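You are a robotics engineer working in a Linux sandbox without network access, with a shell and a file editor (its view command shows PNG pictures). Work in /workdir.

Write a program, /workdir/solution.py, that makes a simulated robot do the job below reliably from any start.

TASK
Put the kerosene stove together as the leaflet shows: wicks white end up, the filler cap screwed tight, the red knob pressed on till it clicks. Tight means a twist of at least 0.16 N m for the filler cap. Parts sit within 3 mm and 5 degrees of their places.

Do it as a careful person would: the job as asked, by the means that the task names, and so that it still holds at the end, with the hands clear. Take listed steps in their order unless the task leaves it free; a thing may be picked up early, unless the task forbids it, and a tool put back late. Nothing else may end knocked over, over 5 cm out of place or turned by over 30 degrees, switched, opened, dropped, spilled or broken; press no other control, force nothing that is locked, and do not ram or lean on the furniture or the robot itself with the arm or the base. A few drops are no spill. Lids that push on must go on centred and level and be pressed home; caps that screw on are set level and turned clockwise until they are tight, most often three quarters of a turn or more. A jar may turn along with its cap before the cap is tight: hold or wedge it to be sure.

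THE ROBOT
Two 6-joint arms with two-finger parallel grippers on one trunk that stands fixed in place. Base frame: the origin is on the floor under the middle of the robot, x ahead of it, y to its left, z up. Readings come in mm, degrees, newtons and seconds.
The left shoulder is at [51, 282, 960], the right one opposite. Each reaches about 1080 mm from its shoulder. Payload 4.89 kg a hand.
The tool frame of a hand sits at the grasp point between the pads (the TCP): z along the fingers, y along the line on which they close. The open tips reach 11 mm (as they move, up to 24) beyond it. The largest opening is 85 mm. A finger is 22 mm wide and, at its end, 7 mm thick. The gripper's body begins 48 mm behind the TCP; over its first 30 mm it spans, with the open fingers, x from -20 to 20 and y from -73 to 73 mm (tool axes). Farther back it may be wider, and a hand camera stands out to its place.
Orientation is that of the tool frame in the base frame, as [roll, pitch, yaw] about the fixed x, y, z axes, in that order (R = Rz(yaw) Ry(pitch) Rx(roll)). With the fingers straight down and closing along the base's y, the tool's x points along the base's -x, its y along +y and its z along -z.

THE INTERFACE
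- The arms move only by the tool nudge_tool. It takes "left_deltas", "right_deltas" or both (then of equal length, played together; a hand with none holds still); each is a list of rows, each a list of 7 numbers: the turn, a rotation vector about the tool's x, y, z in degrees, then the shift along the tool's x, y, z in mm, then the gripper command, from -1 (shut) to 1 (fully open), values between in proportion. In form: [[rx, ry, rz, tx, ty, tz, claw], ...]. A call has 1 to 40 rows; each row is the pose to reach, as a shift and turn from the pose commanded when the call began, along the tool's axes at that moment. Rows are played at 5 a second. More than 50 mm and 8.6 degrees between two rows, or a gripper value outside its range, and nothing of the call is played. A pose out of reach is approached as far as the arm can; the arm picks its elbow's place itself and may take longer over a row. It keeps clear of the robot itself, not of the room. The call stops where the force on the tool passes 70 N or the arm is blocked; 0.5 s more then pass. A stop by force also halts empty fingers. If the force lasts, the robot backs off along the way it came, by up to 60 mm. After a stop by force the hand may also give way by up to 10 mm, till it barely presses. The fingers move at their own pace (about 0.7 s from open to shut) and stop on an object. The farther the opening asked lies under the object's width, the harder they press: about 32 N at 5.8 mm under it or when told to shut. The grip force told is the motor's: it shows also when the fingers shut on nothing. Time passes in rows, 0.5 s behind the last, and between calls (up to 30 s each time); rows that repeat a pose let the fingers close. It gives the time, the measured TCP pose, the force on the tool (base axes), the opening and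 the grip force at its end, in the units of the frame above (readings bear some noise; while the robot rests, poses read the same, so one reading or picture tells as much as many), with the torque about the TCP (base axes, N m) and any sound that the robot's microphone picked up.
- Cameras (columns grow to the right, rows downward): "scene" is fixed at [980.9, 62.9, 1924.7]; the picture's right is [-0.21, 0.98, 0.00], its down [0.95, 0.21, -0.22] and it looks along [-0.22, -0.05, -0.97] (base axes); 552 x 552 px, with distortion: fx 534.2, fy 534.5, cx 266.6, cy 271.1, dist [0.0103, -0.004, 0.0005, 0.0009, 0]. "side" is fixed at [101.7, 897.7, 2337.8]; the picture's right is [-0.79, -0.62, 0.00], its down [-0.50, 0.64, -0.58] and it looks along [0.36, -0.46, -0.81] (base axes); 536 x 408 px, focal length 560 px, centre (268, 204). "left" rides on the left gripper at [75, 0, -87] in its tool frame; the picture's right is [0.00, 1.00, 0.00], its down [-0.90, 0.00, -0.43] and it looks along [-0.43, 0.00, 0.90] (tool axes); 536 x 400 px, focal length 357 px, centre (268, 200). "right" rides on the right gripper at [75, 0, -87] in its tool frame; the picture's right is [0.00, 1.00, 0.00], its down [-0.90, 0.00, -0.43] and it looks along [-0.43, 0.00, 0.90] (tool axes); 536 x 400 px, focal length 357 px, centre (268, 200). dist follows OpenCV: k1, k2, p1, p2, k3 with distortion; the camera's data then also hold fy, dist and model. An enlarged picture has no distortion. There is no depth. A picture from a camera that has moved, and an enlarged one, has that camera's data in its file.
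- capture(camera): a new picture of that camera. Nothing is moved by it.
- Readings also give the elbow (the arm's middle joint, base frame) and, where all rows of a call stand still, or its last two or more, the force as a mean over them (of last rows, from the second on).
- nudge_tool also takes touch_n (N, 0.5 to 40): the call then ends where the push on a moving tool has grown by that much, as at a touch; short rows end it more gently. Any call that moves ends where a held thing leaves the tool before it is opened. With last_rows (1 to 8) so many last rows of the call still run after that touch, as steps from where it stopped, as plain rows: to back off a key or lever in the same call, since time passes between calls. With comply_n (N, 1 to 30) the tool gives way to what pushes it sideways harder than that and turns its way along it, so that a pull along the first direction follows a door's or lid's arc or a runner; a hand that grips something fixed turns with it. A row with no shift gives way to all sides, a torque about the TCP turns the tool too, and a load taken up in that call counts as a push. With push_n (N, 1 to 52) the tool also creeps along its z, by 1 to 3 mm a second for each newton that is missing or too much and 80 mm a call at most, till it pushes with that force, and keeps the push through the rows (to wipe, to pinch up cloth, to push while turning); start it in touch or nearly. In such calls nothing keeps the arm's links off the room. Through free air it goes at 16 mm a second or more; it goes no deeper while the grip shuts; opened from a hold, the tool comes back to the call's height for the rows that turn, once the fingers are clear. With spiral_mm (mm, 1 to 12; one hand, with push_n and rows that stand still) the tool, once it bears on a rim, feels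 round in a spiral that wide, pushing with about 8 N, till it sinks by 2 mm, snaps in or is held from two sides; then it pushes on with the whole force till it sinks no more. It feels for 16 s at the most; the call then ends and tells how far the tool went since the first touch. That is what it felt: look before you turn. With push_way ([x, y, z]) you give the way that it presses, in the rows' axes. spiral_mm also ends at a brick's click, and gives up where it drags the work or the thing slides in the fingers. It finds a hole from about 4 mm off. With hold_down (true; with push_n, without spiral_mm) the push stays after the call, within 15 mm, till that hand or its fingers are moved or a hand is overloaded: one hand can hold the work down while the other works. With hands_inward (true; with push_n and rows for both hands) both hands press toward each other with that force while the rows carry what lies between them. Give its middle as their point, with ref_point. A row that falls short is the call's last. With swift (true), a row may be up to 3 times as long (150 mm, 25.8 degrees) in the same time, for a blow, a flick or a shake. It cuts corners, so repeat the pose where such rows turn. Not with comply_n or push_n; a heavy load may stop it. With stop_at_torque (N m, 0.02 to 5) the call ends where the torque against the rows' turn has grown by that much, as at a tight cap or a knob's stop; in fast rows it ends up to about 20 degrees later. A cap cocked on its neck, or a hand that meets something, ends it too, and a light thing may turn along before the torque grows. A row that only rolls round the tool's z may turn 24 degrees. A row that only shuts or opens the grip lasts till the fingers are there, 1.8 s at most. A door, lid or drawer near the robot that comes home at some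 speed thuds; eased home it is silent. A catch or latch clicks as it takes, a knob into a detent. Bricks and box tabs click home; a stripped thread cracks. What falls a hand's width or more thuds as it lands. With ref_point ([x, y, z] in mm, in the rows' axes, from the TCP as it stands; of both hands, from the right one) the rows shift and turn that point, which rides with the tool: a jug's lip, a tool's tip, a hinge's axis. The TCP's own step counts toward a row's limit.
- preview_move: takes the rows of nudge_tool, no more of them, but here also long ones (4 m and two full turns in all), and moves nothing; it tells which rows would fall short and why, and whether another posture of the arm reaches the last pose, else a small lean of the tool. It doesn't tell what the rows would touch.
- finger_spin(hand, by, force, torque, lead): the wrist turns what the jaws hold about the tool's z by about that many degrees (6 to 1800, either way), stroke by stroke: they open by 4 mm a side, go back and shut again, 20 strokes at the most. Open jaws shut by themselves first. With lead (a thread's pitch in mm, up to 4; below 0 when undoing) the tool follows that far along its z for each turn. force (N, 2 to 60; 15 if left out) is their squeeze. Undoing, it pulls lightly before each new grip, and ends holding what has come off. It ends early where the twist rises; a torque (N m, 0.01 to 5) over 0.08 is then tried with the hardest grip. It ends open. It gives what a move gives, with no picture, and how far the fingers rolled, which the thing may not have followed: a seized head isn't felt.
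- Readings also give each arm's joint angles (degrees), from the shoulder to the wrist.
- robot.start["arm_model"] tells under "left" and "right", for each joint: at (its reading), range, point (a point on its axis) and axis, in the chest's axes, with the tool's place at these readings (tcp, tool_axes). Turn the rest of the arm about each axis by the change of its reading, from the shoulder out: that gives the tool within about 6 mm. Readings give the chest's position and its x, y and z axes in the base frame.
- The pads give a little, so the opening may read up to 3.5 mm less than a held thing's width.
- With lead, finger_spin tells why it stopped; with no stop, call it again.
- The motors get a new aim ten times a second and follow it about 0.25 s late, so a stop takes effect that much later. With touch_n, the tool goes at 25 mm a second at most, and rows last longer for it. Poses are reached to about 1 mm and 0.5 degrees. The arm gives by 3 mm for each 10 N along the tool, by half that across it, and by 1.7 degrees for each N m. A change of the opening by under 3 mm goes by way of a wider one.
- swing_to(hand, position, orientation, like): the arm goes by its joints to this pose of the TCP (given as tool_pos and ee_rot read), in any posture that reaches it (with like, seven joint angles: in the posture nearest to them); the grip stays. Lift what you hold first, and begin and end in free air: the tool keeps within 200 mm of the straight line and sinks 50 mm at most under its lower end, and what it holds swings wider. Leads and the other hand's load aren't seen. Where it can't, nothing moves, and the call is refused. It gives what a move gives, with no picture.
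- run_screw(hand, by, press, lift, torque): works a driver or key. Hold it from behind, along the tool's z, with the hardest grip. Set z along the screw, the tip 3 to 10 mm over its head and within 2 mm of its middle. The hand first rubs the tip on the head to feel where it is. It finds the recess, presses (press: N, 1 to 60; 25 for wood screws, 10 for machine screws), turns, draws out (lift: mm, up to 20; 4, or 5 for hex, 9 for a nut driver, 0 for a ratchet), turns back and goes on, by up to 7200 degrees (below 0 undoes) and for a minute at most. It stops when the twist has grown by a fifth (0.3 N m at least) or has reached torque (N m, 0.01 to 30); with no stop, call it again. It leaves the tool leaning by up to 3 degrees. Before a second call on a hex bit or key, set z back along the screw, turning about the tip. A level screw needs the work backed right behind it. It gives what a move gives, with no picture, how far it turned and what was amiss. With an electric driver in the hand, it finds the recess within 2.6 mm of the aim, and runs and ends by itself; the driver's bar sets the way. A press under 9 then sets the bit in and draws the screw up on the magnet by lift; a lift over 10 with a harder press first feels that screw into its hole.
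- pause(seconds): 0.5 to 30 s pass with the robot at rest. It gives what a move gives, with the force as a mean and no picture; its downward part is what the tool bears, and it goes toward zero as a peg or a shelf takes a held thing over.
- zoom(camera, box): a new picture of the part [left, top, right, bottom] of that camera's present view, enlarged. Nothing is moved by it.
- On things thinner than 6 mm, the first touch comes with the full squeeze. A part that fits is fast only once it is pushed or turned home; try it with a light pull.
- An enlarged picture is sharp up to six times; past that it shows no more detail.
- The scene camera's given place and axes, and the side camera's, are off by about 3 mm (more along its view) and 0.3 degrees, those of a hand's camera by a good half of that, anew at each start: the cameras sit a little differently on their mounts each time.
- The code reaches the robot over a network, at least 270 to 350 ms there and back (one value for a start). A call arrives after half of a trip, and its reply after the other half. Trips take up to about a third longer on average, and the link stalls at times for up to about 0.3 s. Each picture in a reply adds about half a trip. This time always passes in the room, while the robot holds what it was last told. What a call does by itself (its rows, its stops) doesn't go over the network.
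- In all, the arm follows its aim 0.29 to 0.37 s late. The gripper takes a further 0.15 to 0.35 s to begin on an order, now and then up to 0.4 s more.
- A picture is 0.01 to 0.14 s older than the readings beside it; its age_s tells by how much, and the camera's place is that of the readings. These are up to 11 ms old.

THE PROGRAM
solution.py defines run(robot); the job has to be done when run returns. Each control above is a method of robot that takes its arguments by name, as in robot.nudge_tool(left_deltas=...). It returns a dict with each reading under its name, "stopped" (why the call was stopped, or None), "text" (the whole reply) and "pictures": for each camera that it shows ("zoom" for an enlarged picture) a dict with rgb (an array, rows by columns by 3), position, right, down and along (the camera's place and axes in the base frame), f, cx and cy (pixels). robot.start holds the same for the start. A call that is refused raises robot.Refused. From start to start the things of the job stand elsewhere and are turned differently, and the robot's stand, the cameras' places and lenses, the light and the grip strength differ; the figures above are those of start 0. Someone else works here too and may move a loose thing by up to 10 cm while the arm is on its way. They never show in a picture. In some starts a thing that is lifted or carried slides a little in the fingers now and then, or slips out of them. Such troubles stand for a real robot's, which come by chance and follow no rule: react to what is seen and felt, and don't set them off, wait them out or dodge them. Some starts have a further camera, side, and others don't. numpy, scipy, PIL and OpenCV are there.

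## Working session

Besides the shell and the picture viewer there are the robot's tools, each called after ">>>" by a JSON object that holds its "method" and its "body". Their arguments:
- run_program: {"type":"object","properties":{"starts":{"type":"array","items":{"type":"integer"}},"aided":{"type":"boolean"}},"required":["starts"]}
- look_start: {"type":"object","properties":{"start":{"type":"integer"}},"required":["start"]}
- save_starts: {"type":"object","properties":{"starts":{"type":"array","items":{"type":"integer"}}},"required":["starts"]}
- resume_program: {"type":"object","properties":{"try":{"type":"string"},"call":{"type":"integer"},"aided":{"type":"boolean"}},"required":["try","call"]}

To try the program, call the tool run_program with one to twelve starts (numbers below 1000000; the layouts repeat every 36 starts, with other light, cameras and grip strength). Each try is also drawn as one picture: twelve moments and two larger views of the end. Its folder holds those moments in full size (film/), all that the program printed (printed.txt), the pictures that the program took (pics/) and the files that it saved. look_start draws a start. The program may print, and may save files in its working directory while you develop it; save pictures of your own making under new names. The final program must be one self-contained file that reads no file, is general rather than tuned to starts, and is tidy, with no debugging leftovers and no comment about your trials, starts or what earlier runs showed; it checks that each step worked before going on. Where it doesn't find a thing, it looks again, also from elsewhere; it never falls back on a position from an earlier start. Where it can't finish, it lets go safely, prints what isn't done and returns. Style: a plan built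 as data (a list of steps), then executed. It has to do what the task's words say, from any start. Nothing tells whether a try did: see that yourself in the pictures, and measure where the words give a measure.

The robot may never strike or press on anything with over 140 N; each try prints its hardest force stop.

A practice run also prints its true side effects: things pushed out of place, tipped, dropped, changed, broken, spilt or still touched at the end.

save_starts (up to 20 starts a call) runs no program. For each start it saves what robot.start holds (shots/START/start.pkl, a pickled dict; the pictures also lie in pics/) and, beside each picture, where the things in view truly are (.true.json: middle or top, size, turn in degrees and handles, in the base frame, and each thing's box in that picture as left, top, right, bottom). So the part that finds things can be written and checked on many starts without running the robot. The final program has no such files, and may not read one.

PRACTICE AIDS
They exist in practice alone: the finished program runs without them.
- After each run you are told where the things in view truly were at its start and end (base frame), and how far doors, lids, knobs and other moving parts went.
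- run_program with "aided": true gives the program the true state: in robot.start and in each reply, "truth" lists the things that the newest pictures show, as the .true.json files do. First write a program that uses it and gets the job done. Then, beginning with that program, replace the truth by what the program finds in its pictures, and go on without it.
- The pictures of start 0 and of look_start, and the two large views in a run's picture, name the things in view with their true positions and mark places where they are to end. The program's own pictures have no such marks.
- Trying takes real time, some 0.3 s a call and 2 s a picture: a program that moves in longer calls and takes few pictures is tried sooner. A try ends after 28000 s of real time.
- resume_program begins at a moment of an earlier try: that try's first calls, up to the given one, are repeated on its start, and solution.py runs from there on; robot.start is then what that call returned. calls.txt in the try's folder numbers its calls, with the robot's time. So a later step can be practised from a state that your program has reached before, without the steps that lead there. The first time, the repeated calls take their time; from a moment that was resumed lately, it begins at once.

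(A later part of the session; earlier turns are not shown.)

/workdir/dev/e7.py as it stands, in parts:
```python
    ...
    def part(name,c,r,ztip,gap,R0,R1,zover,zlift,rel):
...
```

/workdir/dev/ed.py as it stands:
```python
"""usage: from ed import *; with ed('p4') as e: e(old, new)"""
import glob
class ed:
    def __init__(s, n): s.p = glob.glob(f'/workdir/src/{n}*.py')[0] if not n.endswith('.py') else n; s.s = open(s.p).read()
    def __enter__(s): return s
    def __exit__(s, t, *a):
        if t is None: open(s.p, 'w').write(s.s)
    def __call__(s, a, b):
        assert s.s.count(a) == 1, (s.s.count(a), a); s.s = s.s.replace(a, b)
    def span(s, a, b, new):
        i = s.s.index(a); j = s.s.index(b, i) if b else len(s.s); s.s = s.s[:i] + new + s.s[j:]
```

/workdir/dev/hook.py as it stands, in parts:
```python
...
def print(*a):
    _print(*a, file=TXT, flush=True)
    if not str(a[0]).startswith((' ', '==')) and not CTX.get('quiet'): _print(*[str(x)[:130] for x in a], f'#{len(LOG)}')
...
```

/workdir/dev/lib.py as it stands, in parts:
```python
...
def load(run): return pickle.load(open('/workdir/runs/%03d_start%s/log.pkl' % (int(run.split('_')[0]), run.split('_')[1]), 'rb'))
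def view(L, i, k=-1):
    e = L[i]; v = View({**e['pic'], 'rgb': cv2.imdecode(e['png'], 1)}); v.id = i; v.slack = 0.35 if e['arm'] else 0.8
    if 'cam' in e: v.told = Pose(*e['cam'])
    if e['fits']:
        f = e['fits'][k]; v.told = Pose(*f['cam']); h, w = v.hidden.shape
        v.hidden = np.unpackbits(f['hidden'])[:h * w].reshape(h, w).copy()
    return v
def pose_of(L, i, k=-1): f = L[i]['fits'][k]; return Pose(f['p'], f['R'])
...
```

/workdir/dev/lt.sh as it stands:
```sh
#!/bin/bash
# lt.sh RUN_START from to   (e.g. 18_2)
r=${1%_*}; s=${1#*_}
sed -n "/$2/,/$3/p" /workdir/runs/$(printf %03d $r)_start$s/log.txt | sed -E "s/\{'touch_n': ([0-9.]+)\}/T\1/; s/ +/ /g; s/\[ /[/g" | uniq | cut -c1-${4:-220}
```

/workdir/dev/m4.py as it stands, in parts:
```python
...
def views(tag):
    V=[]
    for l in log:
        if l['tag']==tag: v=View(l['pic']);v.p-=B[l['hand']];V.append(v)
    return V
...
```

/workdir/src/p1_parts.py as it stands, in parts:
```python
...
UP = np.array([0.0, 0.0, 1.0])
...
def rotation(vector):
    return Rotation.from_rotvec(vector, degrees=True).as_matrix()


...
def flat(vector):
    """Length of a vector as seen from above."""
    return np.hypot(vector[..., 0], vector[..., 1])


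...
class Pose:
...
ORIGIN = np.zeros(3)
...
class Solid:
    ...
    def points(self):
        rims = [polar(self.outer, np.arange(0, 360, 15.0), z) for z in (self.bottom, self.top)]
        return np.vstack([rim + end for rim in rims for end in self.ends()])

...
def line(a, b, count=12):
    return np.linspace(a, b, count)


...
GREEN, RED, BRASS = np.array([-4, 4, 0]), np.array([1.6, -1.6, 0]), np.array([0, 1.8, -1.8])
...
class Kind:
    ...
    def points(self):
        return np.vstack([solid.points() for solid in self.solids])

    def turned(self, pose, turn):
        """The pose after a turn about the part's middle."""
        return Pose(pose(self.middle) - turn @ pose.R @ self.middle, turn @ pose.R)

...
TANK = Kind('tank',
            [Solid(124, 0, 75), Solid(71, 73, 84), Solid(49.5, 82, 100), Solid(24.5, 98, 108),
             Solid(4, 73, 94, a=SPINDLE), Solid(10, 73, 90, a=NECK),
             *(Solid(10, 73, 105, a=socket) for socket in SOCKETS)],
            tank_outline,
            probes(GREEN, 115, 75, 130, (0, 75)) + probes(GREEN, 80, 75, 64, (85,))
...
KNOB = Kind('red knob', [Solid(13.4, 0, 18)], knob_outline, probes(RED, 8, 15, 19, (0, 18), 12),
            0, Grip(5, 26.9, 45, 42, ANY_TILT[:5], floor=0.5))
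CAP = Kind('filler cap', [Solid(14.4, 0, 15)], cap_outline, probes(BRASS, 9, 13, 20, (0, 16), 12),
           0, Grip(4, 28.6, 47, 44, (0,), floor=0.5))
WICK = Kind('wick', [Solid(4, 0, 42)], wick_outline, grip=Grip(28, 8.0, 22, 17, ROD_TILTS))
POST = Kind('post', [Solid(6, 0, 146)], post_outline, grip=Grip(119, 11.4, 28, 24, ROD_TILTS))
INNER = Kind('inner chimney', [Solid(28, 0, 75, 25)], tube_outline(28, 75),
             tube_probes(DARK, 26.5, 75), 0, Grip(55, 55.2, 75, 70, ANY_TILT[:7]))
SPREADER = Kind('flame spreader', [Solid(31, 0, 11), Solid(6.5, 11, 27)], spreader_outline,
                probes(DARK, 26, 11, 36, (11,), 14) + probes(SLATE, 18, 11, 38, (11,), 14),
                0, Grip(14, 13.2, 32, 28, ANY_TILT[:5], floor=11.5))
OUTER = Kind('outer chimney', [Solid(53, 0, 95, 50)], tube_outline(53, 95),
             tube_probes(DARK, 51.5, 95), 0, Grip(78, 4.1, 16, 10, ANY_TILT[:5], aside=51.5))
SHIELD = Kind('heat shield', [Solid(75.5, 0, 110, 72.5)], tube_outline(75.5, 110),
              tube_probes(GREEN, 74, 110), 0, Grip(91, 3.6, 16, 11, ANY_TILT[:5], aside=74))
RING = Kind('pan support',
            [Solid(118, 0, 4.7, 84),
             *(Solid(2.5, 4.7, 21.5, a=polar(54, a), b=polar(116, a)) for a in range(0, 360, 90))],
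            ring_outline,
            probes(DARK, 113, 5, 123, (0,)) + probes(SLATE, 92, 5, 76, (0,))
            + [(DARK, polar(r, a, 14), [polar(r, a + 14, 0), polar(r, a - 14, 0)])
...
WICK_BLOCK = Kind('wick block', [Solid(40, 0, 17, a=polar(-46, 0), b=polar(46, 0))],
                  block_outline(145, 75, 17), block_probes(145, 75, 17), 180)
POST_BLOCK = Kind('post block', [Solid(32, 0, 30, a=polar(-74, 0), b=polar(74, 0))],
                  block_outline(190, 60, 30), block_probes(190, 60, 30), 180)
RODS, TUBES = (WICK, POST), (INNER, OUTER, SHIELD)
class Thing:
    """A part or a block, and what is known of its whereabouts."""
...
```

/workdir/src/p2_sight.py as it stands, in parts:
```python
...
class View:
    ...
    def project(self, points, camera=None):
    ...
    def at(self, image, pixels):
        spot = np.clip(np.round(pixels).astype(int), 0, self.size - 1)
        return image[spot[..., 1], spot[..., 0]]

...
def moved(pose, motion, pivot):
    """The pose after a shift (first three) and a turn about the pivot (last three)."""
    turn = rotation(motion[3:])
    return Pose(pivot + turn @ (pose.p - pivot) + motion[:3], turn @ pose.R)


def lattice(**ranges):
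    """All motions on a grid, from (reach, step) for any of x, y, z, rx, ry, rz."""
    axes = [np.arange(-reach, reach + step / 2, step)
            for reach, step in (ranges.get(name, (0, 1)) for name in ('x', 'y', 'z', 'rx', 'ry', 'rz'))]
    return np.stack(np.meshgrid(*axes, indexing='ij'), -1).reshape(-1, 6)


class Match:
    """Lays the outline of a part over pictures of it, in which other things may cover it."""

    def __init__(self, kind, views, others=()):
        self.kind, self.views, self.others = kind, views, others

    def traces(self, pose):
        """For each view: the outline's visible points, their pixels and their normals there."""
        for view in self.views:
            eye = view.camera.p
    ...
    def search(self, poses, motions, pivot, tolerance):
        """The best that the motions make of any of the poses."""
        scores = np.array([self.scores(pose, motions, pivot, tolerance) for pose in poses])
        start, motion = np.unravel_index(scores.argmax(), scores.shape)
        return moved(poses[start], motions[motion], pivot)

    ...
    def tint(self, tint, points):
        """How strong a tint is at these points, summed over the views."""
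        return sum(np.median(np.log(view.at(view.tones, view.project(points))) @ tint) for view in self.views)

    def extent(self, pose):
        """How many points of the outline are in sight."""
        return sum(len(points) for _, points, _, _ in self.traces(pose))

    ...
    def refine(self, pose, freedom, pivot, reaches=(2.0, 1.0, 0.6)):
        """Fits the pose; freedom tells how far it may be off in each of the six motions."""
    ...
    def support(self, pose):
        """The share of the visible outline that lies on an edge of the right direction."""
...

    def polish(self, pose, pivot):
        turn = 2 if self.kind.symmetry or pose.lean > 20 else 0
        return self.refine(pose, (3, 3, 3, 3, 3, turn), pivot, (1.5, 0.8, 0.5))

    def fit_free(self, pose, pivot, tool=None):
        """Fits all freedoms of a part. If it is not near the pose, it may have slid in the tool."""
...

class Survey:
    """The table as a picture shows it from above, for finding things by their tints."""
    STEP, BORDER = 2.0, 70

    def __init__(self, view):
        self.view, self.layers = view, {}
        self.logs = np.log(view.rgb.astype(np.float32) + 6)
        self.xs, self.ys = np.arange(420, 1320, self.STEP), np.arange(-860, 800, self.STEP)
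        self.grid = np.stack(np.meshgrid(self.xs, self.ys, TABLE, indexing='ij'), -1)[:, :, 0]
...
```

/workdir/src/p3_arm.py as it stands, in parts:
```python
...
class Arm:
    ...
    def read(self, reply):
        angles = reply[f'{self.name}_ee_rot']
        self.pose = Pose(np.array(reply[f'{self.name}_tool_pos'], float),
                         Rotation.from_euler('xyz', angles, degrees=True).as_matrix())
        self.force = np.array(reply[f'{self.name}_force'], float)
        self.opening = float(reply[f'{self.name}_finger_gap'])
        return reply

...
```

View /tmp/v.png

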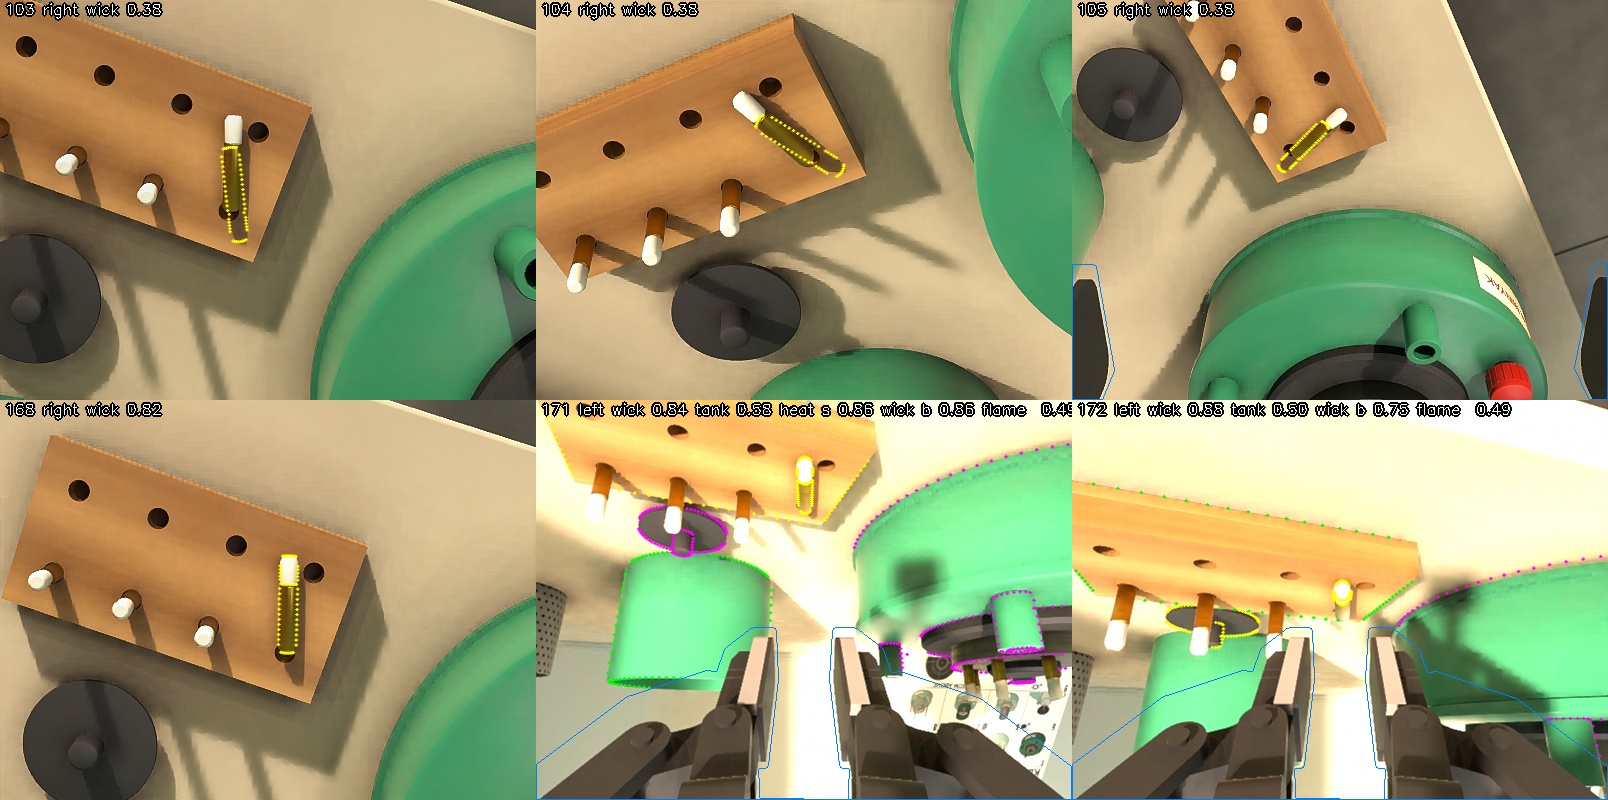

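```bash
cd /workdir; dev/lt.sh 24_4 "^found wick" "== put wick 4" 140 | grep -v "see \(heat\|pan\|post\|flame\|outer\|inner\|tank\|wick bl\)" | grep -v " n[0-9]* .*g8[45]\|LEAD" | sed -E "s/\{'push_n.*4\}/SPIRAL/" | cut -c1-135 | head -84
```

```text
found wick on None [710 -208 760] lean 91 to 62 
 170r t434 n11 [733.8 -167.4 875.5] F[0.5 -0.4 -0.4] g22.0/0 
 see wick [75] 0.60/18 [700.6 -227.7 755.1 lean 89.7 yaw -27.3]
 see wick [75] 0.87/54 [700.8 -227.5 756.1 lean 87.9 yaw -24.5]
 172r t440 n15 [733.5 -165.8 807.1] F[-0.4 -0.5 -0.4] g22.0/0 T4 
 see wick [76] 0.81/54 [700.6 -227.9 757.1 lean 88.2 yaw -25.3]
 174r t443 n9 [722.9 -185.8 786.4] F[-0.6 -0.1 -0.1] g22.0/0 T4 TOUCH@9
 175r t445 n4 [734.1 -166.4 809. ] F[-0.4 -0.1 0.1] g22.0/0 
put wick 3 in: the fingers met something above the wick
 176r t447 n3 [733.6 -167.6 883. ] F[0.3 0. 0.4] g22.0/0 
 177r t451 n16 [401.4 -329.4 1042.4] F[0.1 -0.7 -0.3] g22.0/0 
 187r t490 n16 [725.1 -179.8 883.1] F[-0.5 0.2 -0.3] g22.0/0 
 see wick [86] 0.74/42 [701.8 -227.8 756.3 lean 88.5 yaw -25.0]
 189r t496 n17 [725.8 -182.3 808.9] F[0.1 -1. -0.2] g22.0/0 T4 
 see wick [87] 0.71/52 [700.0 -230.6 762.0 lean 89.0 yaw -25.9]
 see wick [87] 0.15/9 [701.3 -228.0 752.2 lean 89.8 yaw -27.1]
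 see wick [87] 0.71/52 [700.0 -230.6 762.0 lean 89.0 yaw -25.9]
 191r t498 n2 [725.3 -184.4 812.8] F[0.3 0.8 0.2] g22.0/0 T4 
 192r t501 n9 [712.5 -206.3 785.6] F[-1. 1.1 0.2] g22.0/0 T4 
 193r t503 n6 [713. -206. 781.] F[0.5 0.3 1.1] g22.0/0 T2 
 194r t505 n2 [713.2 -205.9 781.2] F[0.7 0.3 2.9] g8.2/33 
 GRASP wick right head 62 tilt 1 gap 8.2 hold [28.2 0. 18.6]
 195r t506 n2 [712.9 -205.9 790. ] F[0. -0.6 -1.1] g8.2/33 
 196r t508 n5 [713.6 -206.7 924.1] F[-0.2 0.2 -0.9] g0.2/26 stopped in row 5 (right hand): the held thing left the tool; the commanded 
put wick 3 in: the wick slipped out of the fingers
 197r t510 n4 [711.7 -206.1 1020.5] F[0.1 0.4 0.2] g0.2/25 
 198r t514 n13 [401.1 -329.2 1038.2] F[0.3 0.3 0.7] g0.2/26 
 see wick [97, 98, 99] 0.28/129 [699.6 -231.0 763.9 lean 95.1 yaw -34.5]
 see wick [97, 98, 99] 0.46/129 [697.3 -231.4 771.8 lean 106.0 yaw -53.3]
 see wick [109, 110, 111] 0.64/138 [704.8 -235.5 760.1 lean 89.6 yaw 161.2]
found wick on None [710 -215 760] lean 90 to 73 
 231l t581 n23 [722.7 -178.9 915.3] F[0.7 -0.4 -1.4] g21.9/0 
 see wick [112] 0.84/58 [705.0 -237.2 758.3 lean 87.0 yaw 147.1]
 233l t587 n23 [722.2 -181.2 808.2] F[0. -0.7 0.3] g21.3/0 T4 
 see wick [113] 0.83/58 [704.7 -237.7 758.1 lean 87.9 yaw 152.1]
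 235l t589 n2 [722.6 -177.8 809.2] F[0.2 0.3 -0.3] g21.9/0 T4 
 236l t592 n9 [714.7 -202.7 782.6] F[-0.5 0.5 -0.6] g21.9/0 T4 
 237l t594 n6 [714.7 -202.4 781.7] F[-0.3 -0.3 0.4] g21.9/0 T2 TOUCH@4
 238l t595 n2 [714.8 -202.5 781.8] F[-0.4 0.3 1.1] g21.9/0 
 239l t597 n2 [715.9 -202.8 782.3] F[0.3 -0.1 1.6] g7.6/33 
 GRASP wick left head -106 tilt 14 gap 7.6 hold [-29.6 0.6 32.1]
 240l t598 n2 [715.8 -201.5 791.5] F[0. 0.5 0.3] g7.6/33 
 241l t600 n4 [715.9 -201.1 890.6] F[0.7 -0.2 -0.5] g7.6/33 
 242l t604 n12 [786.4 -180. 891.1] F[0.4 -0.5 0.7] g7.6/33 
 see wick [114] 0.26/35 [817.1 -198.2 872.0 lean 93.6 yaw -98.8]
 see wick [114] 0.46/28 [820.2 -200.0 865.4 lean 99.5 yaw -44.4]
 see wick [114] 0.39/41 [823.2 -202.0 870.7 lean 119.1 yaw -48.6]
 see wick [114] 0.46/28 [820.2 -200.0 865.4 lean 99.5 yaw -44.4]
 HELD wick True slid [2.1 -1.3 9.1] turn [-7. -9.2 2.1] BIG
 244l t610 n22 [792. -176.3 788. ] F[0.5 0.1 0.5] g7.6/33 T4 
 245l t614 n15 [791.6 -177.7 768.9] F[0.6 0.4 1.1] g7.6/33 T3.0 TOUCH@15
 246l t616 n2 [791.6 -177.7 768.9] F[0. 0.4 0.4] g17.1/0 
 247l t618 n5 [766.9 -163.2 796. ] F[0.1 -0.3 0.3] g17.1/0 
put on None [819.0 -198.0 744.0 lean 90.0 yaw -135.6]
 248l t622 n4 [768.4 -163.9 905.7] F[1.2 0. -0.1] g17.1/0 
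 249l t628 n24 [399.4 330.3 1040.6] F[0.4 0.1 0.4] g17.1/0 
 250r t632 n17 [756.6 -162.7 898.1] F[0. 0.4 0.5] g22.0/0 
 see wick [115] 0.94/50 [826.0 -202.4 738.3 lean 90.2 yaw -12.9]
 252r t639 n23 [757.5 -161.2 791.4] F[0.1 0.6 -0.7] g22.0/0 T4 
 see wick [116] 0.45/58 [825.6 -202.9 738.1 lean 91.5 yaw -25.4]
 see wick [116] 0.88/58 [830.1 -204.7 741.1 lean 76.9 yaw 133.2]
 254r t642 n4 [757.5 -162.5 885. ] F[-0.5 -0.1 -0.4] g22.0/0 
 255r t644 n3 [773.9 -171.7 885.5] F[0.2 0. -0.2] g22.0/0 
 256r t648 n19 [773.8 -171.1 798.2] F[0.1 -0.5 0.9] g22.0/0 T4 
 257r t651 n9 [795.9 -184.7 772.2] F[-0.1 -0.1 0.2] g22.0/0 T4 
 258r t653 n6 [796. -184.6 766.1] F[-0.6 -0.4 0.2] g22.0/0 T2 
 259r t655 n2 [795.9 -184.6 766.4] F[-0.1 0.4 0.1] g7.3/33 
 GRASP wick right head -29 tilt 34 gap 7.3 hold [-18.8 0. 42.9]
 260r t657 n6 [796.9 -184.9 797.6] F[0.3 0.2 0. ] g7.3/33 T12 
 261r t660 n5 [796.6 -184.2 930.1] F[0.7 0.3 -0.1] g7.3/33 
 262r t666 n25 [872.5 -22.3 930.2] F[0. -1. 0.2] g7.3/33 
 265r t672 n8 [873.4 -22.8 895.9] F[0.1 0.2 0. ] g7.3/33 T4 
 see wick [118, 119] 0.43/51 [870.7 -6.5 849.6 lean 2.1 yaw 97.6]
 see wick [118, 119] 0.62/42 [870.7 -8.0 862.6 lean 4.9 yaw 97.6]
 HELD wick True slid [9.1 1. -6.9] turn [1.2 -4.8 1. ] BIG
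 268r t676 n3 [873.2 -23.9 885.2] F[0.6 0.3 0.3] g7.3/33 
 269r t680 n25 [873.6 -25.3 864.7] F[0.7 -0.9 0.9] g7.3/32 T4 TOUCH@16
 270r t682 n12 [873.6 -25.3 864.7] F[-0.5 0.5 0.7] g7.3/33 T4 TOUCH@3
 271r t699 n3 [872.2 -22.3 864.4] F[-7.6 -0.4 9.6] g7.3/33 SPIRAL the right tool went since the first touch: [-1.3, 3
 272r t701 n12 [872.4 -22.3 864.4] F[-3.7 -0.2 2.4] g7.3/33 T4 TOUCH@4
 273r t703 n6 [874.5 -21.9 883.8] F[0.3 -0.5 -0.3] g7.3/32 
 see wick [120, 121] 0.51/35 [871.8 -5.1 854.3 lean 1.6 yaw 96.0]
 see wick [120, 121] 0.70/43 [872.1 -6.2 854.2 lean 10.6 yaw 96.0]
 HELD wick True slid [3.9 -1. -0.3] turn [0.3 -10.7 -0.3] BIG
```

```bash
cd /workdir; dev/lt.sh 24_10 "== press" "== screw" 130 | tail -22; echo; dev/lt.sh 24_11 "== set the heat" "== put post 1" 130 | grep -v "see \(pan\|post\|flame\|outer\|inner\|wick\)" | grep -v " n[0-9]* .*g8[45]\|LEAD" | head -56
```

```text
 52r t104 n2 [735.3 -27. 862.4] F[0.2 0.3 4.4] g26.4/44 
 53r t106 n2 [735.5 -26.9 862.4] F[-1.9 -1. 10.2] g26.4/44 
 54r t107 n2 [736. -27.2 862.1] F[-1.5 -0.5 14.4] g26.4/44 
 55r t109 n2 [736.2 -27. 862.1] F[-1.7 -1.2 18.4] g26.4/44 
 56r t110 n2 [736.2 -26.9 862. ] F[0.4 -0.9 21.5] g26.4/44 
 57r t112 n2 [736.4 -26.3 861.6] F[0.2 0.6 26.4] g26.4/45 
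 58r t114 n5 [736.3 -26.3 861.9] F[1.2 -0.7 2.6] g26.4/44 
 see tank [27] 0.86/21 [835.1 -42.3 740.0 lean 0.0 yaw 172.5]
 see tank [28] 0.50/149 [835.0 -42.1 740.7 lean 0.0 yaw 172.5]
 see red knob [27, 28] 0.83/41 [735.0 -27.3 832.8 lean 2.6 yaw 41.5]
 HELD red knob True slid [-0.3 0. -0.3] turn [1.2 1.9 0. ] 
 61r t117 n3 [734.4 -29.8 874.2] F[-0.5 -0.5 0.3] g26.4/44 
 62r t118 n2 [735.6 -29.4 874.4] F[-0.1 -0.8 -0.6] g26.4/44 
 63r t119 n2 [735.6 -29.3 874.4] F[0.2 -0.1 -1.1] g26.4/44 
 64r t124 n22 [735.7 -29.7 850.1] F[-0.9 0.7 -0.4] g26.4/44 T3.0 heard: snap | TOUCH@19
 65r t126 n2 [735.6 -29.7 850.9] F[-0.3 0.8 -0.8] g41.9/0 
 66r t128 n5 [734.8 -28.7 888.8] F[0. 0. 0.] g41.9/0 
 see tank [29] 0.54/24 [835.1 -42.0 740.0 lean 0.0 yaw 172.5]
 see tank [30] 0.50/141 [835.0 -42.8 740.2 lean 0.0 yaw 172.5]
 see red knob [29, 30] 0.91/87 [735.1 -29.6 821.0 lean 1.0 yaw 172.5]
 SITS red knob True [0.1 -0.8 -0.2] lean 1.0
== screw the filler cap on (118s real, call 68)

== set the heat shield on (629s real, call 354)
 355r t868 n1 [775.9 124. 974.9] F[0.1 -0.7 -0.2] g10.1/0 
 356r t872 n17 [1027.6 -266.8 974.6] F[-0.5 -0.7 -0.8] g16.0/0 
 see heat shield [122] 0.94/47 [1046.4 -193.7 740.0 lean 0.0 yaw 0.0]
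 358r t876 n9 [995.7 -140.8 893.1] F[0.1 -0.3 -1.3] g16.0/0 
 see heat shield [123] 0.69/52 [1046.7 -193.7 740.0 lean 0.0 yaw 0.0]
 360r t880 n10 [995.1 -141. 851.8] F[-0.1 0. 0.2] g16.0/0 T4 
 361r t882 n2 [995. -141. 851.9] F[1.1 0.7 0.4] g4.2/27 
 GRASP heat shield right head 40 tilt 29 gap 4.2 hold [49.4 -74. 100.5]
 362r t884 n6 [995.4 -140.4 883.6] F[0.7 -0.3 -1.7] g2.4/25 T12 
 363r t886 n6 [994.8 -139.7 1047.6] F[0.6 0.8 -2.9] g4.0/26 
 364r t890 n15 [766.6 146.1 1059.4] F[1.3 -0.5 -2.4] g2.4/26 
 see tank [124] 0.70/249 [802.2 81.4 740.0 lean 0.0 yaw -174.3]
 see tank [125] 0.00/0 [802.2 81.4 740.0 lean 0.0 yaw -174.3]
 see tank [126] 0.74/125 [802.2 81.5 739.7 lean 0.0 yaw -174.3]
 see heat shield [125, 126] 0.08/141 [800.8 81.3 947.0 lean 3.4 yaw -14.6]
 see heat shield [125, 126] 0.17/155 [796.1 93.0 928.1 lean 6.7 yaw -14.4]
 see heat shield [125, 126] 0.16/160 [803.5 85.5 923.6 lean 2.0 yaw -14.5]
 see heat shield [125, 126] 0.17/155 [796.1 93.0 928.1 lean 6.7 yaw -14.4]
 HELD heat shield False slid [0. 0. 0.] turn [0. 0. 0.] 
set the heat shield on: the heat shield is not where it was expected
 368r t898 n17 [839.9 66.1 1062.3] F[-0.3 -1. 0.5] g0.0/24 stopped in row 6 (right hand): the held thing left the tool; the comman
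set the heat shield on: the heat shield slipped out of the fingers
 370r t906 n21 [399.7 -329.7 1038.7] F[0.6 -0.1 0.2] g0.0/25 
 see tank [128] 0.81/339 [801.5 81.8 740.0 lean 0.0 yaw -174.4]
 survey heat shield []
 see heat shield [132, 133, 134] 0.00/396 [1034.7 -181.2 740.0 lean 0.0 yaw 0.0]
 see heat shield [144, 145, 146] 0.90/389 [796.9 80.9 820.3 lean 4.1 yaw 1.2]
found heat shield on None [792 80 875] lean 4 to -174 
 see tank [147] 0.77/206 [802.2 81.6 740.0 lean 0.0 yaw -174.4]
 see tank [148] 0.78/77 [801.9 81.4 740.0 lean 0.0 yaw -174.5]
 see tank [149] 0.78/157 [802.1 81.5 739.9 lean 0.0 yaw -174.5]
 see heat shield [148, 149] 0.89/239 [796.8 80.9 820.7 lean 4.3 yaw 1.1]
 SITS heat shield False [-5.1 -0.5 5.4] lean 4.3
 403l t1018 n6 [724.5 41.6 971.4] F[0.1 0.2 -0.6] g16.0/0 
 see tank [150] 0.64/72 [801.9 81.2 740.0 lean 0.0 yaw -174.6]
 see heat shield [150] 0.90/86 [796.6 81.1 821.2 lean 4.1 yaw 1.0]
 405l t1022 n10 [725.6 42.5 930.6] F[1. -1. -0.8] g16.0/0 T4 
 406l t1024 n2 [725.5 42.4 930.7] F[-0.6 0. -0.2] g3.6/26 
 GRASP heat shield left head -59 tilt 4 gap 3.6 hold [-0.1 74. 114.7]
 407l t1026 n6 [724.9 42.6 963. ] F[0.4 0.3 -1.8] g3.6/26 T12 
 408l t1028 n4 [724.4 42.6 1063.6] F[-0.8 -0.8 0.1] g0.0/24 
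set the heat shield on: the heat shield slipped out of the fingers
 409l t1029 n16 [724.5 42.7 1062.2] F[1.6 0.1 -1.7] g0.0/24 stopped in row 1 (left hand): the held thing left the tool; the comman
 410l t1034 n16 [400.9 331.6 1040.1] F[1.4 -0.7 0. ] g0.0/24 
 see tank [152] 0.74/334 [801.5 81.8 740.0 lean 0.0 yaw -174.4]
 survey heat shield []
 see heat shield [156, 157, 158] 0.17/389 [796.4 81.0 821.2 lean 4.3 yaw 1.2]
 see heat shield [156, 157, 158] 0.51/396 [802.1 79.6 816.1 lean 1.4 yaw 1.3]
 see heat shield [159, 160, 161] 0.87/396 [802.4 80.6 815.1 lean 0.1 yaw -174.4]
found heat shield on tank [802 80 870] lean 0 to 34 
 see tank [162] 0.76/200 [802.3 81.7 740.0 lean 0.0 yaw -174.4]
 see tank [163] 0.74/69 [801.9 81.6 740.0 lean 0.0 yaw -174.5]
 see tank [164] 0.70/150 [802.3 81.5 740.1 lean 0.0 yaw -174.5]
 see heat shield [163, 164] 0.88/236 [802.3 80.7 815.3 lean 0.1 yaw -174.5]
 SITS heat shield True [0.4 -0.9 0. ] lean 0.1
```

```bash
cd /workdir; grep -n -B1 -A0 "not where" runs/024_start5/log.txt runs/024_start8/log.txt | cut -c1-150; python dev/lv.py 24_11 "[124,125,126]" 3 1.0; cp /tmp/v.png /tmp/v1.png; python dev/lv.py 24_5 "[44,45]" 3 1.0; cp /tmp/v.png /tmp/v2.png;  python dev/lv.py 24_8 "[214]" 3 1.0; python - <<'EOF'
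import cv2, numpy as np
a,b,c=[cv2.imread(f'/tmp/{n}.png') for n in ('v1','v2','v')]
cv2.imwrite('/tmp/v.png', np.vstack([a, np.hstack([b,c[:400]])]))
EOF
for s in 0 2 4 5 6 7 8; do dev/lt.sh 24_$s "== press" "== screw" 130 | grep -A12 "T3" | grep -m3 -B0 "snap\|T3" | sed -E 's/^ [0-9]+[lr] t[0-9]+ //' | tr '\n' ' '; echo; done
```

```text
runs/024_start5/log.txt-172-   see wick [45] 0.43/42 [650.5 -168.1 745.0 lean 2.6 yaw 91.2]
runs/024_start5/log.txt:173:put wick 2 in: the wick is not where it was expected
--
runs/024_start8/log.txt-790-   see pan support [214] 0.11/72 [870.8 448.9 740.0 lean 0.0 yaw 89.4]
runs/024_start8/log.txt:791:lay the pan support on: the pan support is not where it was expected
(400, 1608, 3)
(400, 1072, 3)
(400, 536, 3)
n23 [740. 51. 850.5] F[0.1 -2.4 -1.6] g26.8/32 T3.0 heard: snap | TOUCH@19 
n23 [716.7 -9.9 850.5] F[-0.2 -1.7 -0.2] g26.8/33 T3.0 heard: snap | TOUCH@18 
n22 [751.4 -29.2 859.3] F[0.1 -0.9 -1.3] g27.1/32 T3.0 TOUCH@12 -- n2 [751.3 -29.5 849.7] F[-1.4 -1.8 6.3] g27.1/32 heard: snap 
n23 [704.6 96.4 856.7] F[1. 1. -0.3] g26.8/40 T3.0 TOUCH@14 -- n2 [704.5 96.7 849.8] F[1.6 3.7 4. ] g26.8/40 heard: snap 
n22 [714.5 7.7 856.3] F[-0.2 1.1 -0.2] g26.6/23 T3.0 TOUCH@14 -- n2 [714.3 7.9 850.1] F[3.2 1.2 0.9] g26.6/23 heard: snap 
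n23 [728.8 103. 848.3] F[1.8 0.6 -1.2] g26.7/32 T3.0 heard: snap | TOUCH@19 
n23 [732.7 124.6 852.4] F[0.1 -0.3 -0.5] g26.7/30 T3.0 TOUCH@18 -- n2 [733.2 124.3 850.4] F[-2.2 -3.2 6.5] g26.7/30 heard: snap 
```

View /tmp/v.png

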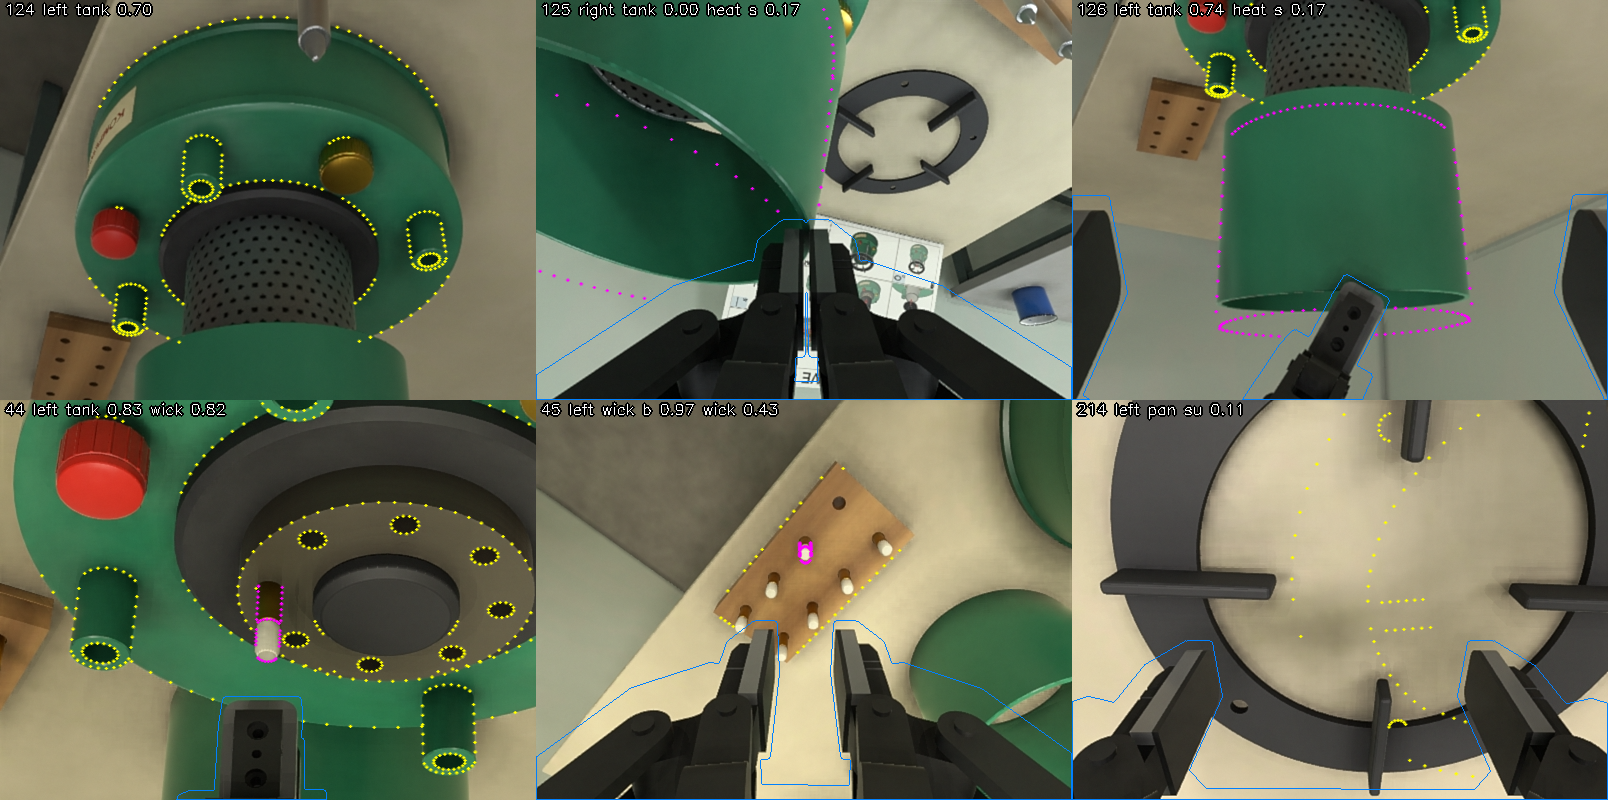

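```bash
cd /workdir/dev; cat lib.py; dev=1; grep -n "HELD.*\(BIG\|False\)" ../runs/02[234]_start*/log.txt | wc -l
```

```text
import pickle, glob, sys
exec(''.join(open(f'/workdir/src/{f}').read() for f in ('p1_parts.py', 'p2_sight.py', 'p3_arm.py', 'p4_bench.py', 'p5_job.py')))
np.set_printoptions(suppress=True, precision=2, linewidth=200)
def load(run): return pickle.load(open('/workdir/runs/%03d_start%s/log.pkl' % (int(run.split('_')[0]), run.split('_')[1]), 'rb'))
def view(L, i, k=-1):
    e = L[i]; v = View({**e['pic'], 'rgb': cv2.imdecode(e['png'], 1)}); v.id = i; v.slack = 0.35 if e['arm'] else 0.8
    if 'cam' in e: v.told = Pose(*e['cam'])
    if e['fits']:
        f = e['fits'][k]; v.told = Pose(*f['cam']); h, w = v.hidden.shape
        v.hidden = np.unpackbits(f['hidden'])[:h * w].reshape(h, w).copy()
    return v
def pose_of(L, i, k=-1): f = L[i]['fits'][k]; return Pose(f['p'], f['R'])
def draw(match, pose, s=1.5):
    ims = []
    for v in match.views:
        im = cv2.resize(v.rgb, None, fx=s, fy=s, interpolation=cv2.INTER_CUBIC)
        for t in Match(match.kind, [v], match.others).traces(pose):
            for p in t[2]: cv2.circle(im, tuple(int(x) for x in np.round(((p + .5) * s - .5) * 16)), 14, (0, 255, 255), -1, cv2.LINE_AA, 4)
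        ims.append(im)
    return ims
def sheet(ims, cols=3, name='/tmp/v.png', scale=1):
    H = max(i.shape[0] for i in ims); W = max(i.shape[1] for i in ims)
    out = np.zeros((-(-len(ims) // cols) * H, min(cols, len(ims)) * W, 3), np.uint8)
    for k, im in enumerate(ims):
        y, x = k // cols * H, k % cols * W; out[y:y + im.shape[0], x:x + im.shape[1]] = im
    cv2.imwrite(name, cv2.resize(out, None, fx=scale, fy=scale, interpolation=cv2.INTER_AREA)[..., ::-1])
def fitshape(make, par, views, pose, floor=-np.inf, reaches=(1.2, 0.8, 0.5, 0.4), free=(1, 1, 0, 0, 0, 0), fixed=()):
    """make(par) -> outline function with a constant number of points."""
    names = [n for n in par if n not in fixed]; x0 = np.array([par[n] for n in names], float); x = np.r_[np.zeros(6), x0]; free = np.array(free)
    def pts(x, v):
        P = moved(pose, x[:6] * free, pose.p); C = make({**par, **dict(zip(names, x[6:]))})(pose.inverse()(v.camera.p))
        return P(np.vstack(C)), P(np.vstack(C) + .1 * unit(np.vstack([np.gradient(c, axis=0) for c in C])))
    for reach in reaches:
        obs = []
        for v in views:
            a, b = pts(x, v); pix = v.project(a); n = unit(v.project(b) - pix)[:, ::-1] * [1, -1]
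            o, g = v.nearest_edges(pix, n, max(1.5, reach * v.scale(pose.p))); g &= v.shows(pix) & (a[:, 2] > floor)
            obs.append((v, pix + o[:, None] * n, n, g))
        res = lambda x: np.concatenate([((v.project(pts(x, v)[0]) - e) * n).sum(1)[g] / v.scale(pose.p) * 3 for v, e, n, g in obs] + [0.3 * (x[6:] - x0), 0.01 * x[:6]])
        x = least_squares(res, x, loss='cauchy', f_scale=reach, max_nfev=30).x
    par = {**par, **dict(zip(names, x[6:].round(2).tolist()))}; P = moved(pose, x[:6] * free, pose.p)
    m = Match(Kind('k', [], make(par)), views, floor)
    print(par, P.p, f'lean {P.lean:.1f} yaw {P.yaw:.1f} support', [round(Match(m.kind, [v], floor).support(P), 2) for v in views])
    return draw(m, P, 1.2)
27
```

```bash
cd /workdir/dev; cat > held.py <<'EOF'
from lib import *
import collections, time
KINDS = {k.name: k for k in (TANK, KNOB, CAP, WICK, POST, INNER, SPREADER, OUTER, SHIELD, RING, WICK_BLOCK, POST_BLOCK)}
def others_of(e, kind, pose):
    T = [Thing(KINDS[n], Pose(p, R)) for n, p, R in e['things']]
    own = [t for t in T if t.kind is kind]
    if own: T.remove(min(own, key=lambda t: np.linalg.norm(t.pose.p - pose.p)))
    return [t for t in T if flat(t.pose.p - pose.p) < 400]
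def cases(run):
    L = load(run)
    for i, e in enumerate(L):
        fs = [f for f in e['fits'] if f['views'] == [i, i + 1] and f['kind'] != 'tank']
        if fs and abs(e['tool'][2] - KINDS[fs[-1]['kind']].grip.width) < 3:
            f = fs[-1]; kind = KINDS[f['kind']]; pose = Pose(f['p'], f['R'])
            yield i, Match(kind, [view(L, i), view(L, i + 1)], others_of(e, kind, pose)), pose, Pose(*e['tool'][:2]), f['s']
if __name__ == '__main__':
    if len(sys.argv) > 2: exec(open(sys.argv[2]).read())
    rng = np.random.default_rng(0); R = collections.defaultdict(list); t0 = time.time()
    for run in sys.argv[1].split():
        seen = collections.Counter()
        for i, m, pose, tool, s in cases(run):
            k = m.kind; seen[k.name] += 1
            if s < 0.45 or seen[k.name] > 2: continue
            pivot = tool([0, 0, 15])
            for trial in range(2):
                depth = min(k.height - k.grip.tips, 16) * rng.uniform(0.2, 0.9)
                d = depth * UP + rng.normal(0, 2) * tool.R[:, 0]; d -= (d @ tool.R[:, 1]) * tool.R[:, 1]
                w = rng.uniform(-12, 12) * trial * tool.R[:, 1] + rng.uniform(-4, 4) * tool.R[:, 0] * bool(k.grip.aside)
                got = m.fit_free(moved(pose, np.r_[d, w], pivot), pivot, tool)
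                err = max(np.linalg.norm(got.p - pose.p), np.degrees(np.arccos(min(1, got.R[:, 2] @ pose.R[:, 2]))) / 2)
                R[k.name].append('.' if err < 1.5 else 'o' if err < 3 else 'X' if m.support(got) > 0.45 else 'x')
    for k, v in R.items(): print(f'{k:15}', ''.join(v))
    print(f'{time.time() - t0:.0f}s')
EOF
timeout 560 python held.py "24_0 24_5 24_6 24_10 24_12 24_13 23_16 23_18"
```

```text
red knob        ....X..x.X........
filler cap      ..oo..o.oo......
wick            ............o.ox..XXXX...X......
inner chimney   .............o..
flame spreader  ................
outer chimney   ...............x................
heat shield     .....o...x...o.........x........
post            .X..X.....X...X...Xo.Xo...X.X...
pan support     .o.o...x...o....
272s
```

```bash
cd /workdir/dev; cat > /tmp/e2.py <<'EOF'
import sys; sys.path.insert(0, '/workdir/dev')
from ed import *
with ed('p2') as e:
    e.span("    def polish(self", "class Survey", '''    def best(self, *poses):
        """The pose that lies best on the edges; the first one unless another is clearly better."""
        return poses[np.argmax([self.support(pose) + 0.03 * (pose is poses[0]) for pose in poses])]

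    def polish(self, pose, pivot):
        """Fits all freedoms from near by. A rod is also tried along its length, which its flanks do not tell."""
        freedom = (3, 3, 3, 3, 3, 2 if self.kind.symmetry or pose.lean > 20 else 0)
        pose = self.refine(pose, freedom, pivot, (1.5, 0.8, 0.5))
        if self.kind not in RODS:
            return pose
        along = self.search([pose], shifts(pose, z=(20, 0.5)), pivot, 0.5)
        return self.best(pose, self.refine(along, freedom, pivot, (0.8, 0.5)))

    def fit_across(self, pose):
        """Fits a part to a single picture, which tells nothing of its distance."""
        pose = self.search([pose], shifts(self.views[0].camera, x=(3, 0.5), y=(3, 0.5)), pose.p, 0.5)
        return self.refine(pose, (0.2, 0.2, 0.2, 0.3, 0.3, 0.3), pose(self.kind.middle), (0.8,))

    def fit_free(self, pose, pivot, tool=None):
        """Fits all freedoms of a part. If it is not near the pose, it may have slid or swung in the tool."""
        lean = np.degrees(1.5 / max(self.kind.height, self.kind.radius, 30))
        fit = self.polish(pose, pivot)
        if self.support(fit) < 0.72:
            motions = lattice(x=(3, 1.5), y=(3, 1.5), z=(12, 1.5), rx=(5 * lean, lean), ry=(5 * lean, lean))
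            fit = self.best(fit, self.polish(self.search([pose], motions, pivot, 1.0), pivot))
        if tool and self.support(fit) < 0.65:
            sags = (-3, 0, 3) if self.kind.grip.aside else (0,)
            swings = [moved(pose, np.r_[ORIGIN, tool.R @ (sag, swing, 0)], pivot)
                      for sag in sags for swing in np.arange(-30, 30, 1.5 * lean)]
            slid = self.search(swings, shifts(tool, x=(12, 1.5), z=(21, 1.5)), pivot, 1.0)
            fit = self.best(fit, self.polish(slid, pivot))
        return fit

    def brass_end(self, pose):
        """How much more like brass a wick's foot looks than its top."""
        return self.tint(BRASS, pose(line(3 * UP, 10 * UP))) - self.tint(BRASS, pose(line(32 * UP, 39 * UP)))

    def right_way_round(self, pose):
        """Fits a part both ways round, and tells which end is its top."""
        kind = self.kind

        def likelihood(option):
            if kind in TUBES:
                return option.R[2, 2] - 0.3 * option.R[0, 2]
            return self.support(option) + (self.brass_end(option) if kind is WICK else 0.1 * option.R[2, 2])

        options = (pose, kind.turned(pose, rotation(180 * pose.R[:, 1])))
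        return max((self.polish(option, option(kind.middle)) for option in options), key=likelihood)


''')
    e('''class Match:
''', '''def shifts(frame, **ranges):
    """All shifts on a grid along the axes of a frame."""
    return lattice(**ranges) @ np.kron(np.eye(2), frame.R.T)


class Match:
''')
    e('''        return sum(np.median(np.log(view.at(view.tones, view.project(points))) @ tint) for view in self.views)''',
      '''        return np.mean([np.median(np.log(view.at(view.tones, view.project(points))) @ tint) for view in self.views])''')
    e("How strong a tint is at these points, summed over the views.", "How strong a tint is at these points.")
EOF
python /tmp/e2.py; sed -i 's/for trial in range(2):/for trial in range(3):/; s/w = rng.uniform(-12, 12) \* trial/w = rng.uniform(-12, 12) * (trial == 1)/; s/^\( *\)got = m.fit_free/\1if trial == 2: d, w = rng.normal(0, 0.7, 3), rng.normal(0, 0.5, 3)\n\1got = m.fit_free/; s/R\[k.name\].append(\(.*\))$/R[k.name].append((\1) + " " * (trial == 2))/' held.py; timeout 570 python held.py "24_0 24_5 24_6 24_10 24_12 24_13 23_16 23_18"
```

```text
red knob        ... X.. ... ... X.. ... ... ... ... 
filler cap      ... o.o ... ... ... ... ... .X. 
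wick            ... ... ... X.. ... ... ... ... ... oX. ... ... Xo. o.. ... ... 
inner chimney   ... ... ... ... ... ... ... ... 
flame spreader  ... ... ... ... ... ... ... ... 
outer chimney   ... ... ... .o. ... ... ... ... ... ... ... ... ... ... ... ... 
heat shield     ... ... ... ... ... ... ... ... ... ... ... ... ... ... ... ... 
post            ... o.. ... ... ... ..o ... X.. ... ... o.. ... ... ... ... ... 
pan support     ... ... ... .o. ... ... ... ... 
381s
```

```bash
cd /workdir/dev; cat > t_sh.py <<'EOF'
from held import *
L = load('24_11')
for i, m, pose, tool, s in cases('24_11'):
    if i == 125:
        prior = [Pose(p, R) for n, p, R in L[125]['things'] if n == 'heat shield'][0]
        t = time.time(); got = m.fit_free(prior, tool([0, 0, 15]), tool); print(prior.p, got.p, got.lean, m.support(got), time.time() - t)
# lying wicks: rerun right_way_round on the logged close views
for run, ids in (('24_2', 103), ('24_2', 106), ('24_2', 121), ('24_2', 168), ('24_4', 72), ('24_4', 109)):
    L = load(run); V = [view(L, i) for i in range(ids, ids + 3)]; pose = pose_of(L, ids)
    m = Match(WICK, V, others_of(L[ids], None, pose)); got = m.right_way_round(pose)
    print(run, ids, f'{m.support(pose):.2f} -> {m.support(got):.2f}', got(WICK.middle), got.R[:, 2], f'brass {m.brass_end(got):.2f} ext {m.extent(got)}/{Match(WICK, V).extent(got)}')
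for run in ('22_5', '22_7', '22_16'):
    L = load(run); txt = open('/workdir/runs/%03d_start%s/log.txt' % tuple(map(int, run.split('_')))).read()
    for a, err in re.findall(r'see wick \[(\d+), \d+, \d+\].*\nfound wick on None.*?(err.*|\n)', txt):
        ids = int(a); V = [view(L, i) for i in range(ids, ids + 3)]; pose = pose_of(L, ids)
        m = Match(WICK, V, others_of(L[ids], None, pose)); got = m.right_way_round(pose)
        print(run, ids, f'{m.support(pose):.2f} -> {m.support(got):.2f}', got(WICK.middle) - pose(WICK.middle), f'brass {m.brass_end(got):.2f} ext {m.extent(got)}/{Match(WICK, V).extent(got)}', err.strip()[:26])
    del L
EOF
python t_sh.py
```

```text
[803.58  81.37 947.82] [798.67  90.91 919.4 ] 5.591447182456953 0.19879518072289157 5.272485971450806
24_2 103 0.38 -> 0.49 [ 758.36 -197.42  760.54] [-0.94 -0.33  0.11] brass 1.31 ext 174/174
24_2 106 0.35 -> 0.45 [ 758.33 -197.79  761.31] [-0.93 -0.34  0.12] brass 1.33 ext 174/174
24_2 121 0.65 -> 0.67 [ 794.73 -195.64  756.45] [0.04 1.   0.01] brass 0.04 ext 91/162
24_2 168 0.82 -> 0.82 [ 758.47 -197.72  761.45] [-0.96 -0.28  0.01] brass 1.27 ext 174/174
24_4 72 0.72 -> 0.73 [ 710.8  -208.1   760.69] [ 0.48  0.88 -0.01] brass 0.85 ext 145/156
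24_4 109 0.64 -> 0.66 [ 710.74 -215.33  760.26] [0.29 0.96 0.  ] brass 0.80 ext 139/162
22_5 82 0.72 -> 0.71 [ 0.   -0.   -0.03] brass 0.71 ext 156/156 err [-0.9 -0.2  0.5] tilt 
22_5 169 0.62 -> 0.62 [-0.02 -0.03  0.03] brass 1.18 ext 168/168 err [-1.2  0.4  0.3] tilt 
22_5 242 0.62 -> 0.65 [ 0.24  0.01 -0.1 ] brass 0.65 ext 126/156 err [-1.2  0.2  1.2] tilt 
22_5 340 0.62 -> 0.61 [ 0.02 -0.03 -0.05] brass 0.76 ext 150/162 err [-0.8  0.4 -0.3] tilt 
22_5 535 0.63 -> 0.62 [-0.   -0.    0.01] brass 1.19 ext 167/174 err [-1.1  0.4  0.5] tilt 
22_5 600 0.72 -> 0.72 [-0.01  0.03 -0.06] brass 0.92 ext 174/174 err [-1.1 -0.1  1. ] tilt 
22_5 692 0.76 -> 0.77 [-0.01  0.    0.  ] brass 0.63 ext 131/162 err [-0.4  1.  -0.6] tilt 
22_7 186 0.74 -> 0.70 [-0.05 -0.17 -0.11] brass 0.07 ext 27/156 err [ 49.3 156.2  56.8] ti
22_7 272 0.90 -> 0.90 [-0.13  0.04  0.44] brass 0.50 ext 168/168 err [ 0.8  0.3 -0.9] tilt 
22_7 309 0.60 -> 0.65 [-0.3   0.15  1.43] brass 0.92 ext 127/162 err [ 0.4  0.2 -4.3] tilt 
22_7 347 0.79 -> 0.79 [-0. -0.  0.] brass 0.83 ext 174/174 err [ 0.8 -0.1 -0. ] tilt 
22_7 390 0.70 -> 0.69 [ 0.17  0.06 -0.18] brass 0.56 ext 163/174 err [-0.  -0.2  0.4] tilt 
22_7 428 0.85 -> 0.84 [-0.    0.01  0.01] brass 0.75 ext 174/174 err [ 0.1  0.4 -0.2] tilt 
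22_7 545 0.65 -> 0.67 [ 0.05 -0.05 -0.17] brass 0.46 ext 156/156 err [1.  0.  0.3] tilt 90
22_16 209 0.88 -> 0.92 [-0.35  0.25  0.11] brass 0.16 ext 25/156 err [ 7.8 88.7  2.3] tilt 
22_16 283 0.63 -> 0.68 [-0.24  0.55  0.04] brass 0.15 ext 28/156 err [-18.5  41.2 -27.1] ti
22_16 364 0.63 -> 0.64 [-0.35  0.27 -0.03] brass 0.13 ext 28/156 err [ 30.2  51.1 -23. ] ti
22_16 438 0.70 -> 0.70 [ 0.08 -0.89  0.71] brass 0.17 ext 30/156 err [  0.7  54.4 -26.2] ti
22_16 512 0.84 -> 0.92 [ 0.04  0.14 -0.27] brass -0.02 ext 26/156 err [ 18.3  55.8 -27.1] ti
22_16 593 0.83 -> 0.80 [-0.01  0.01  0.  ] brass 1.05 ext 174/174 err [-0.1  0.9  0.9] tilt 
```

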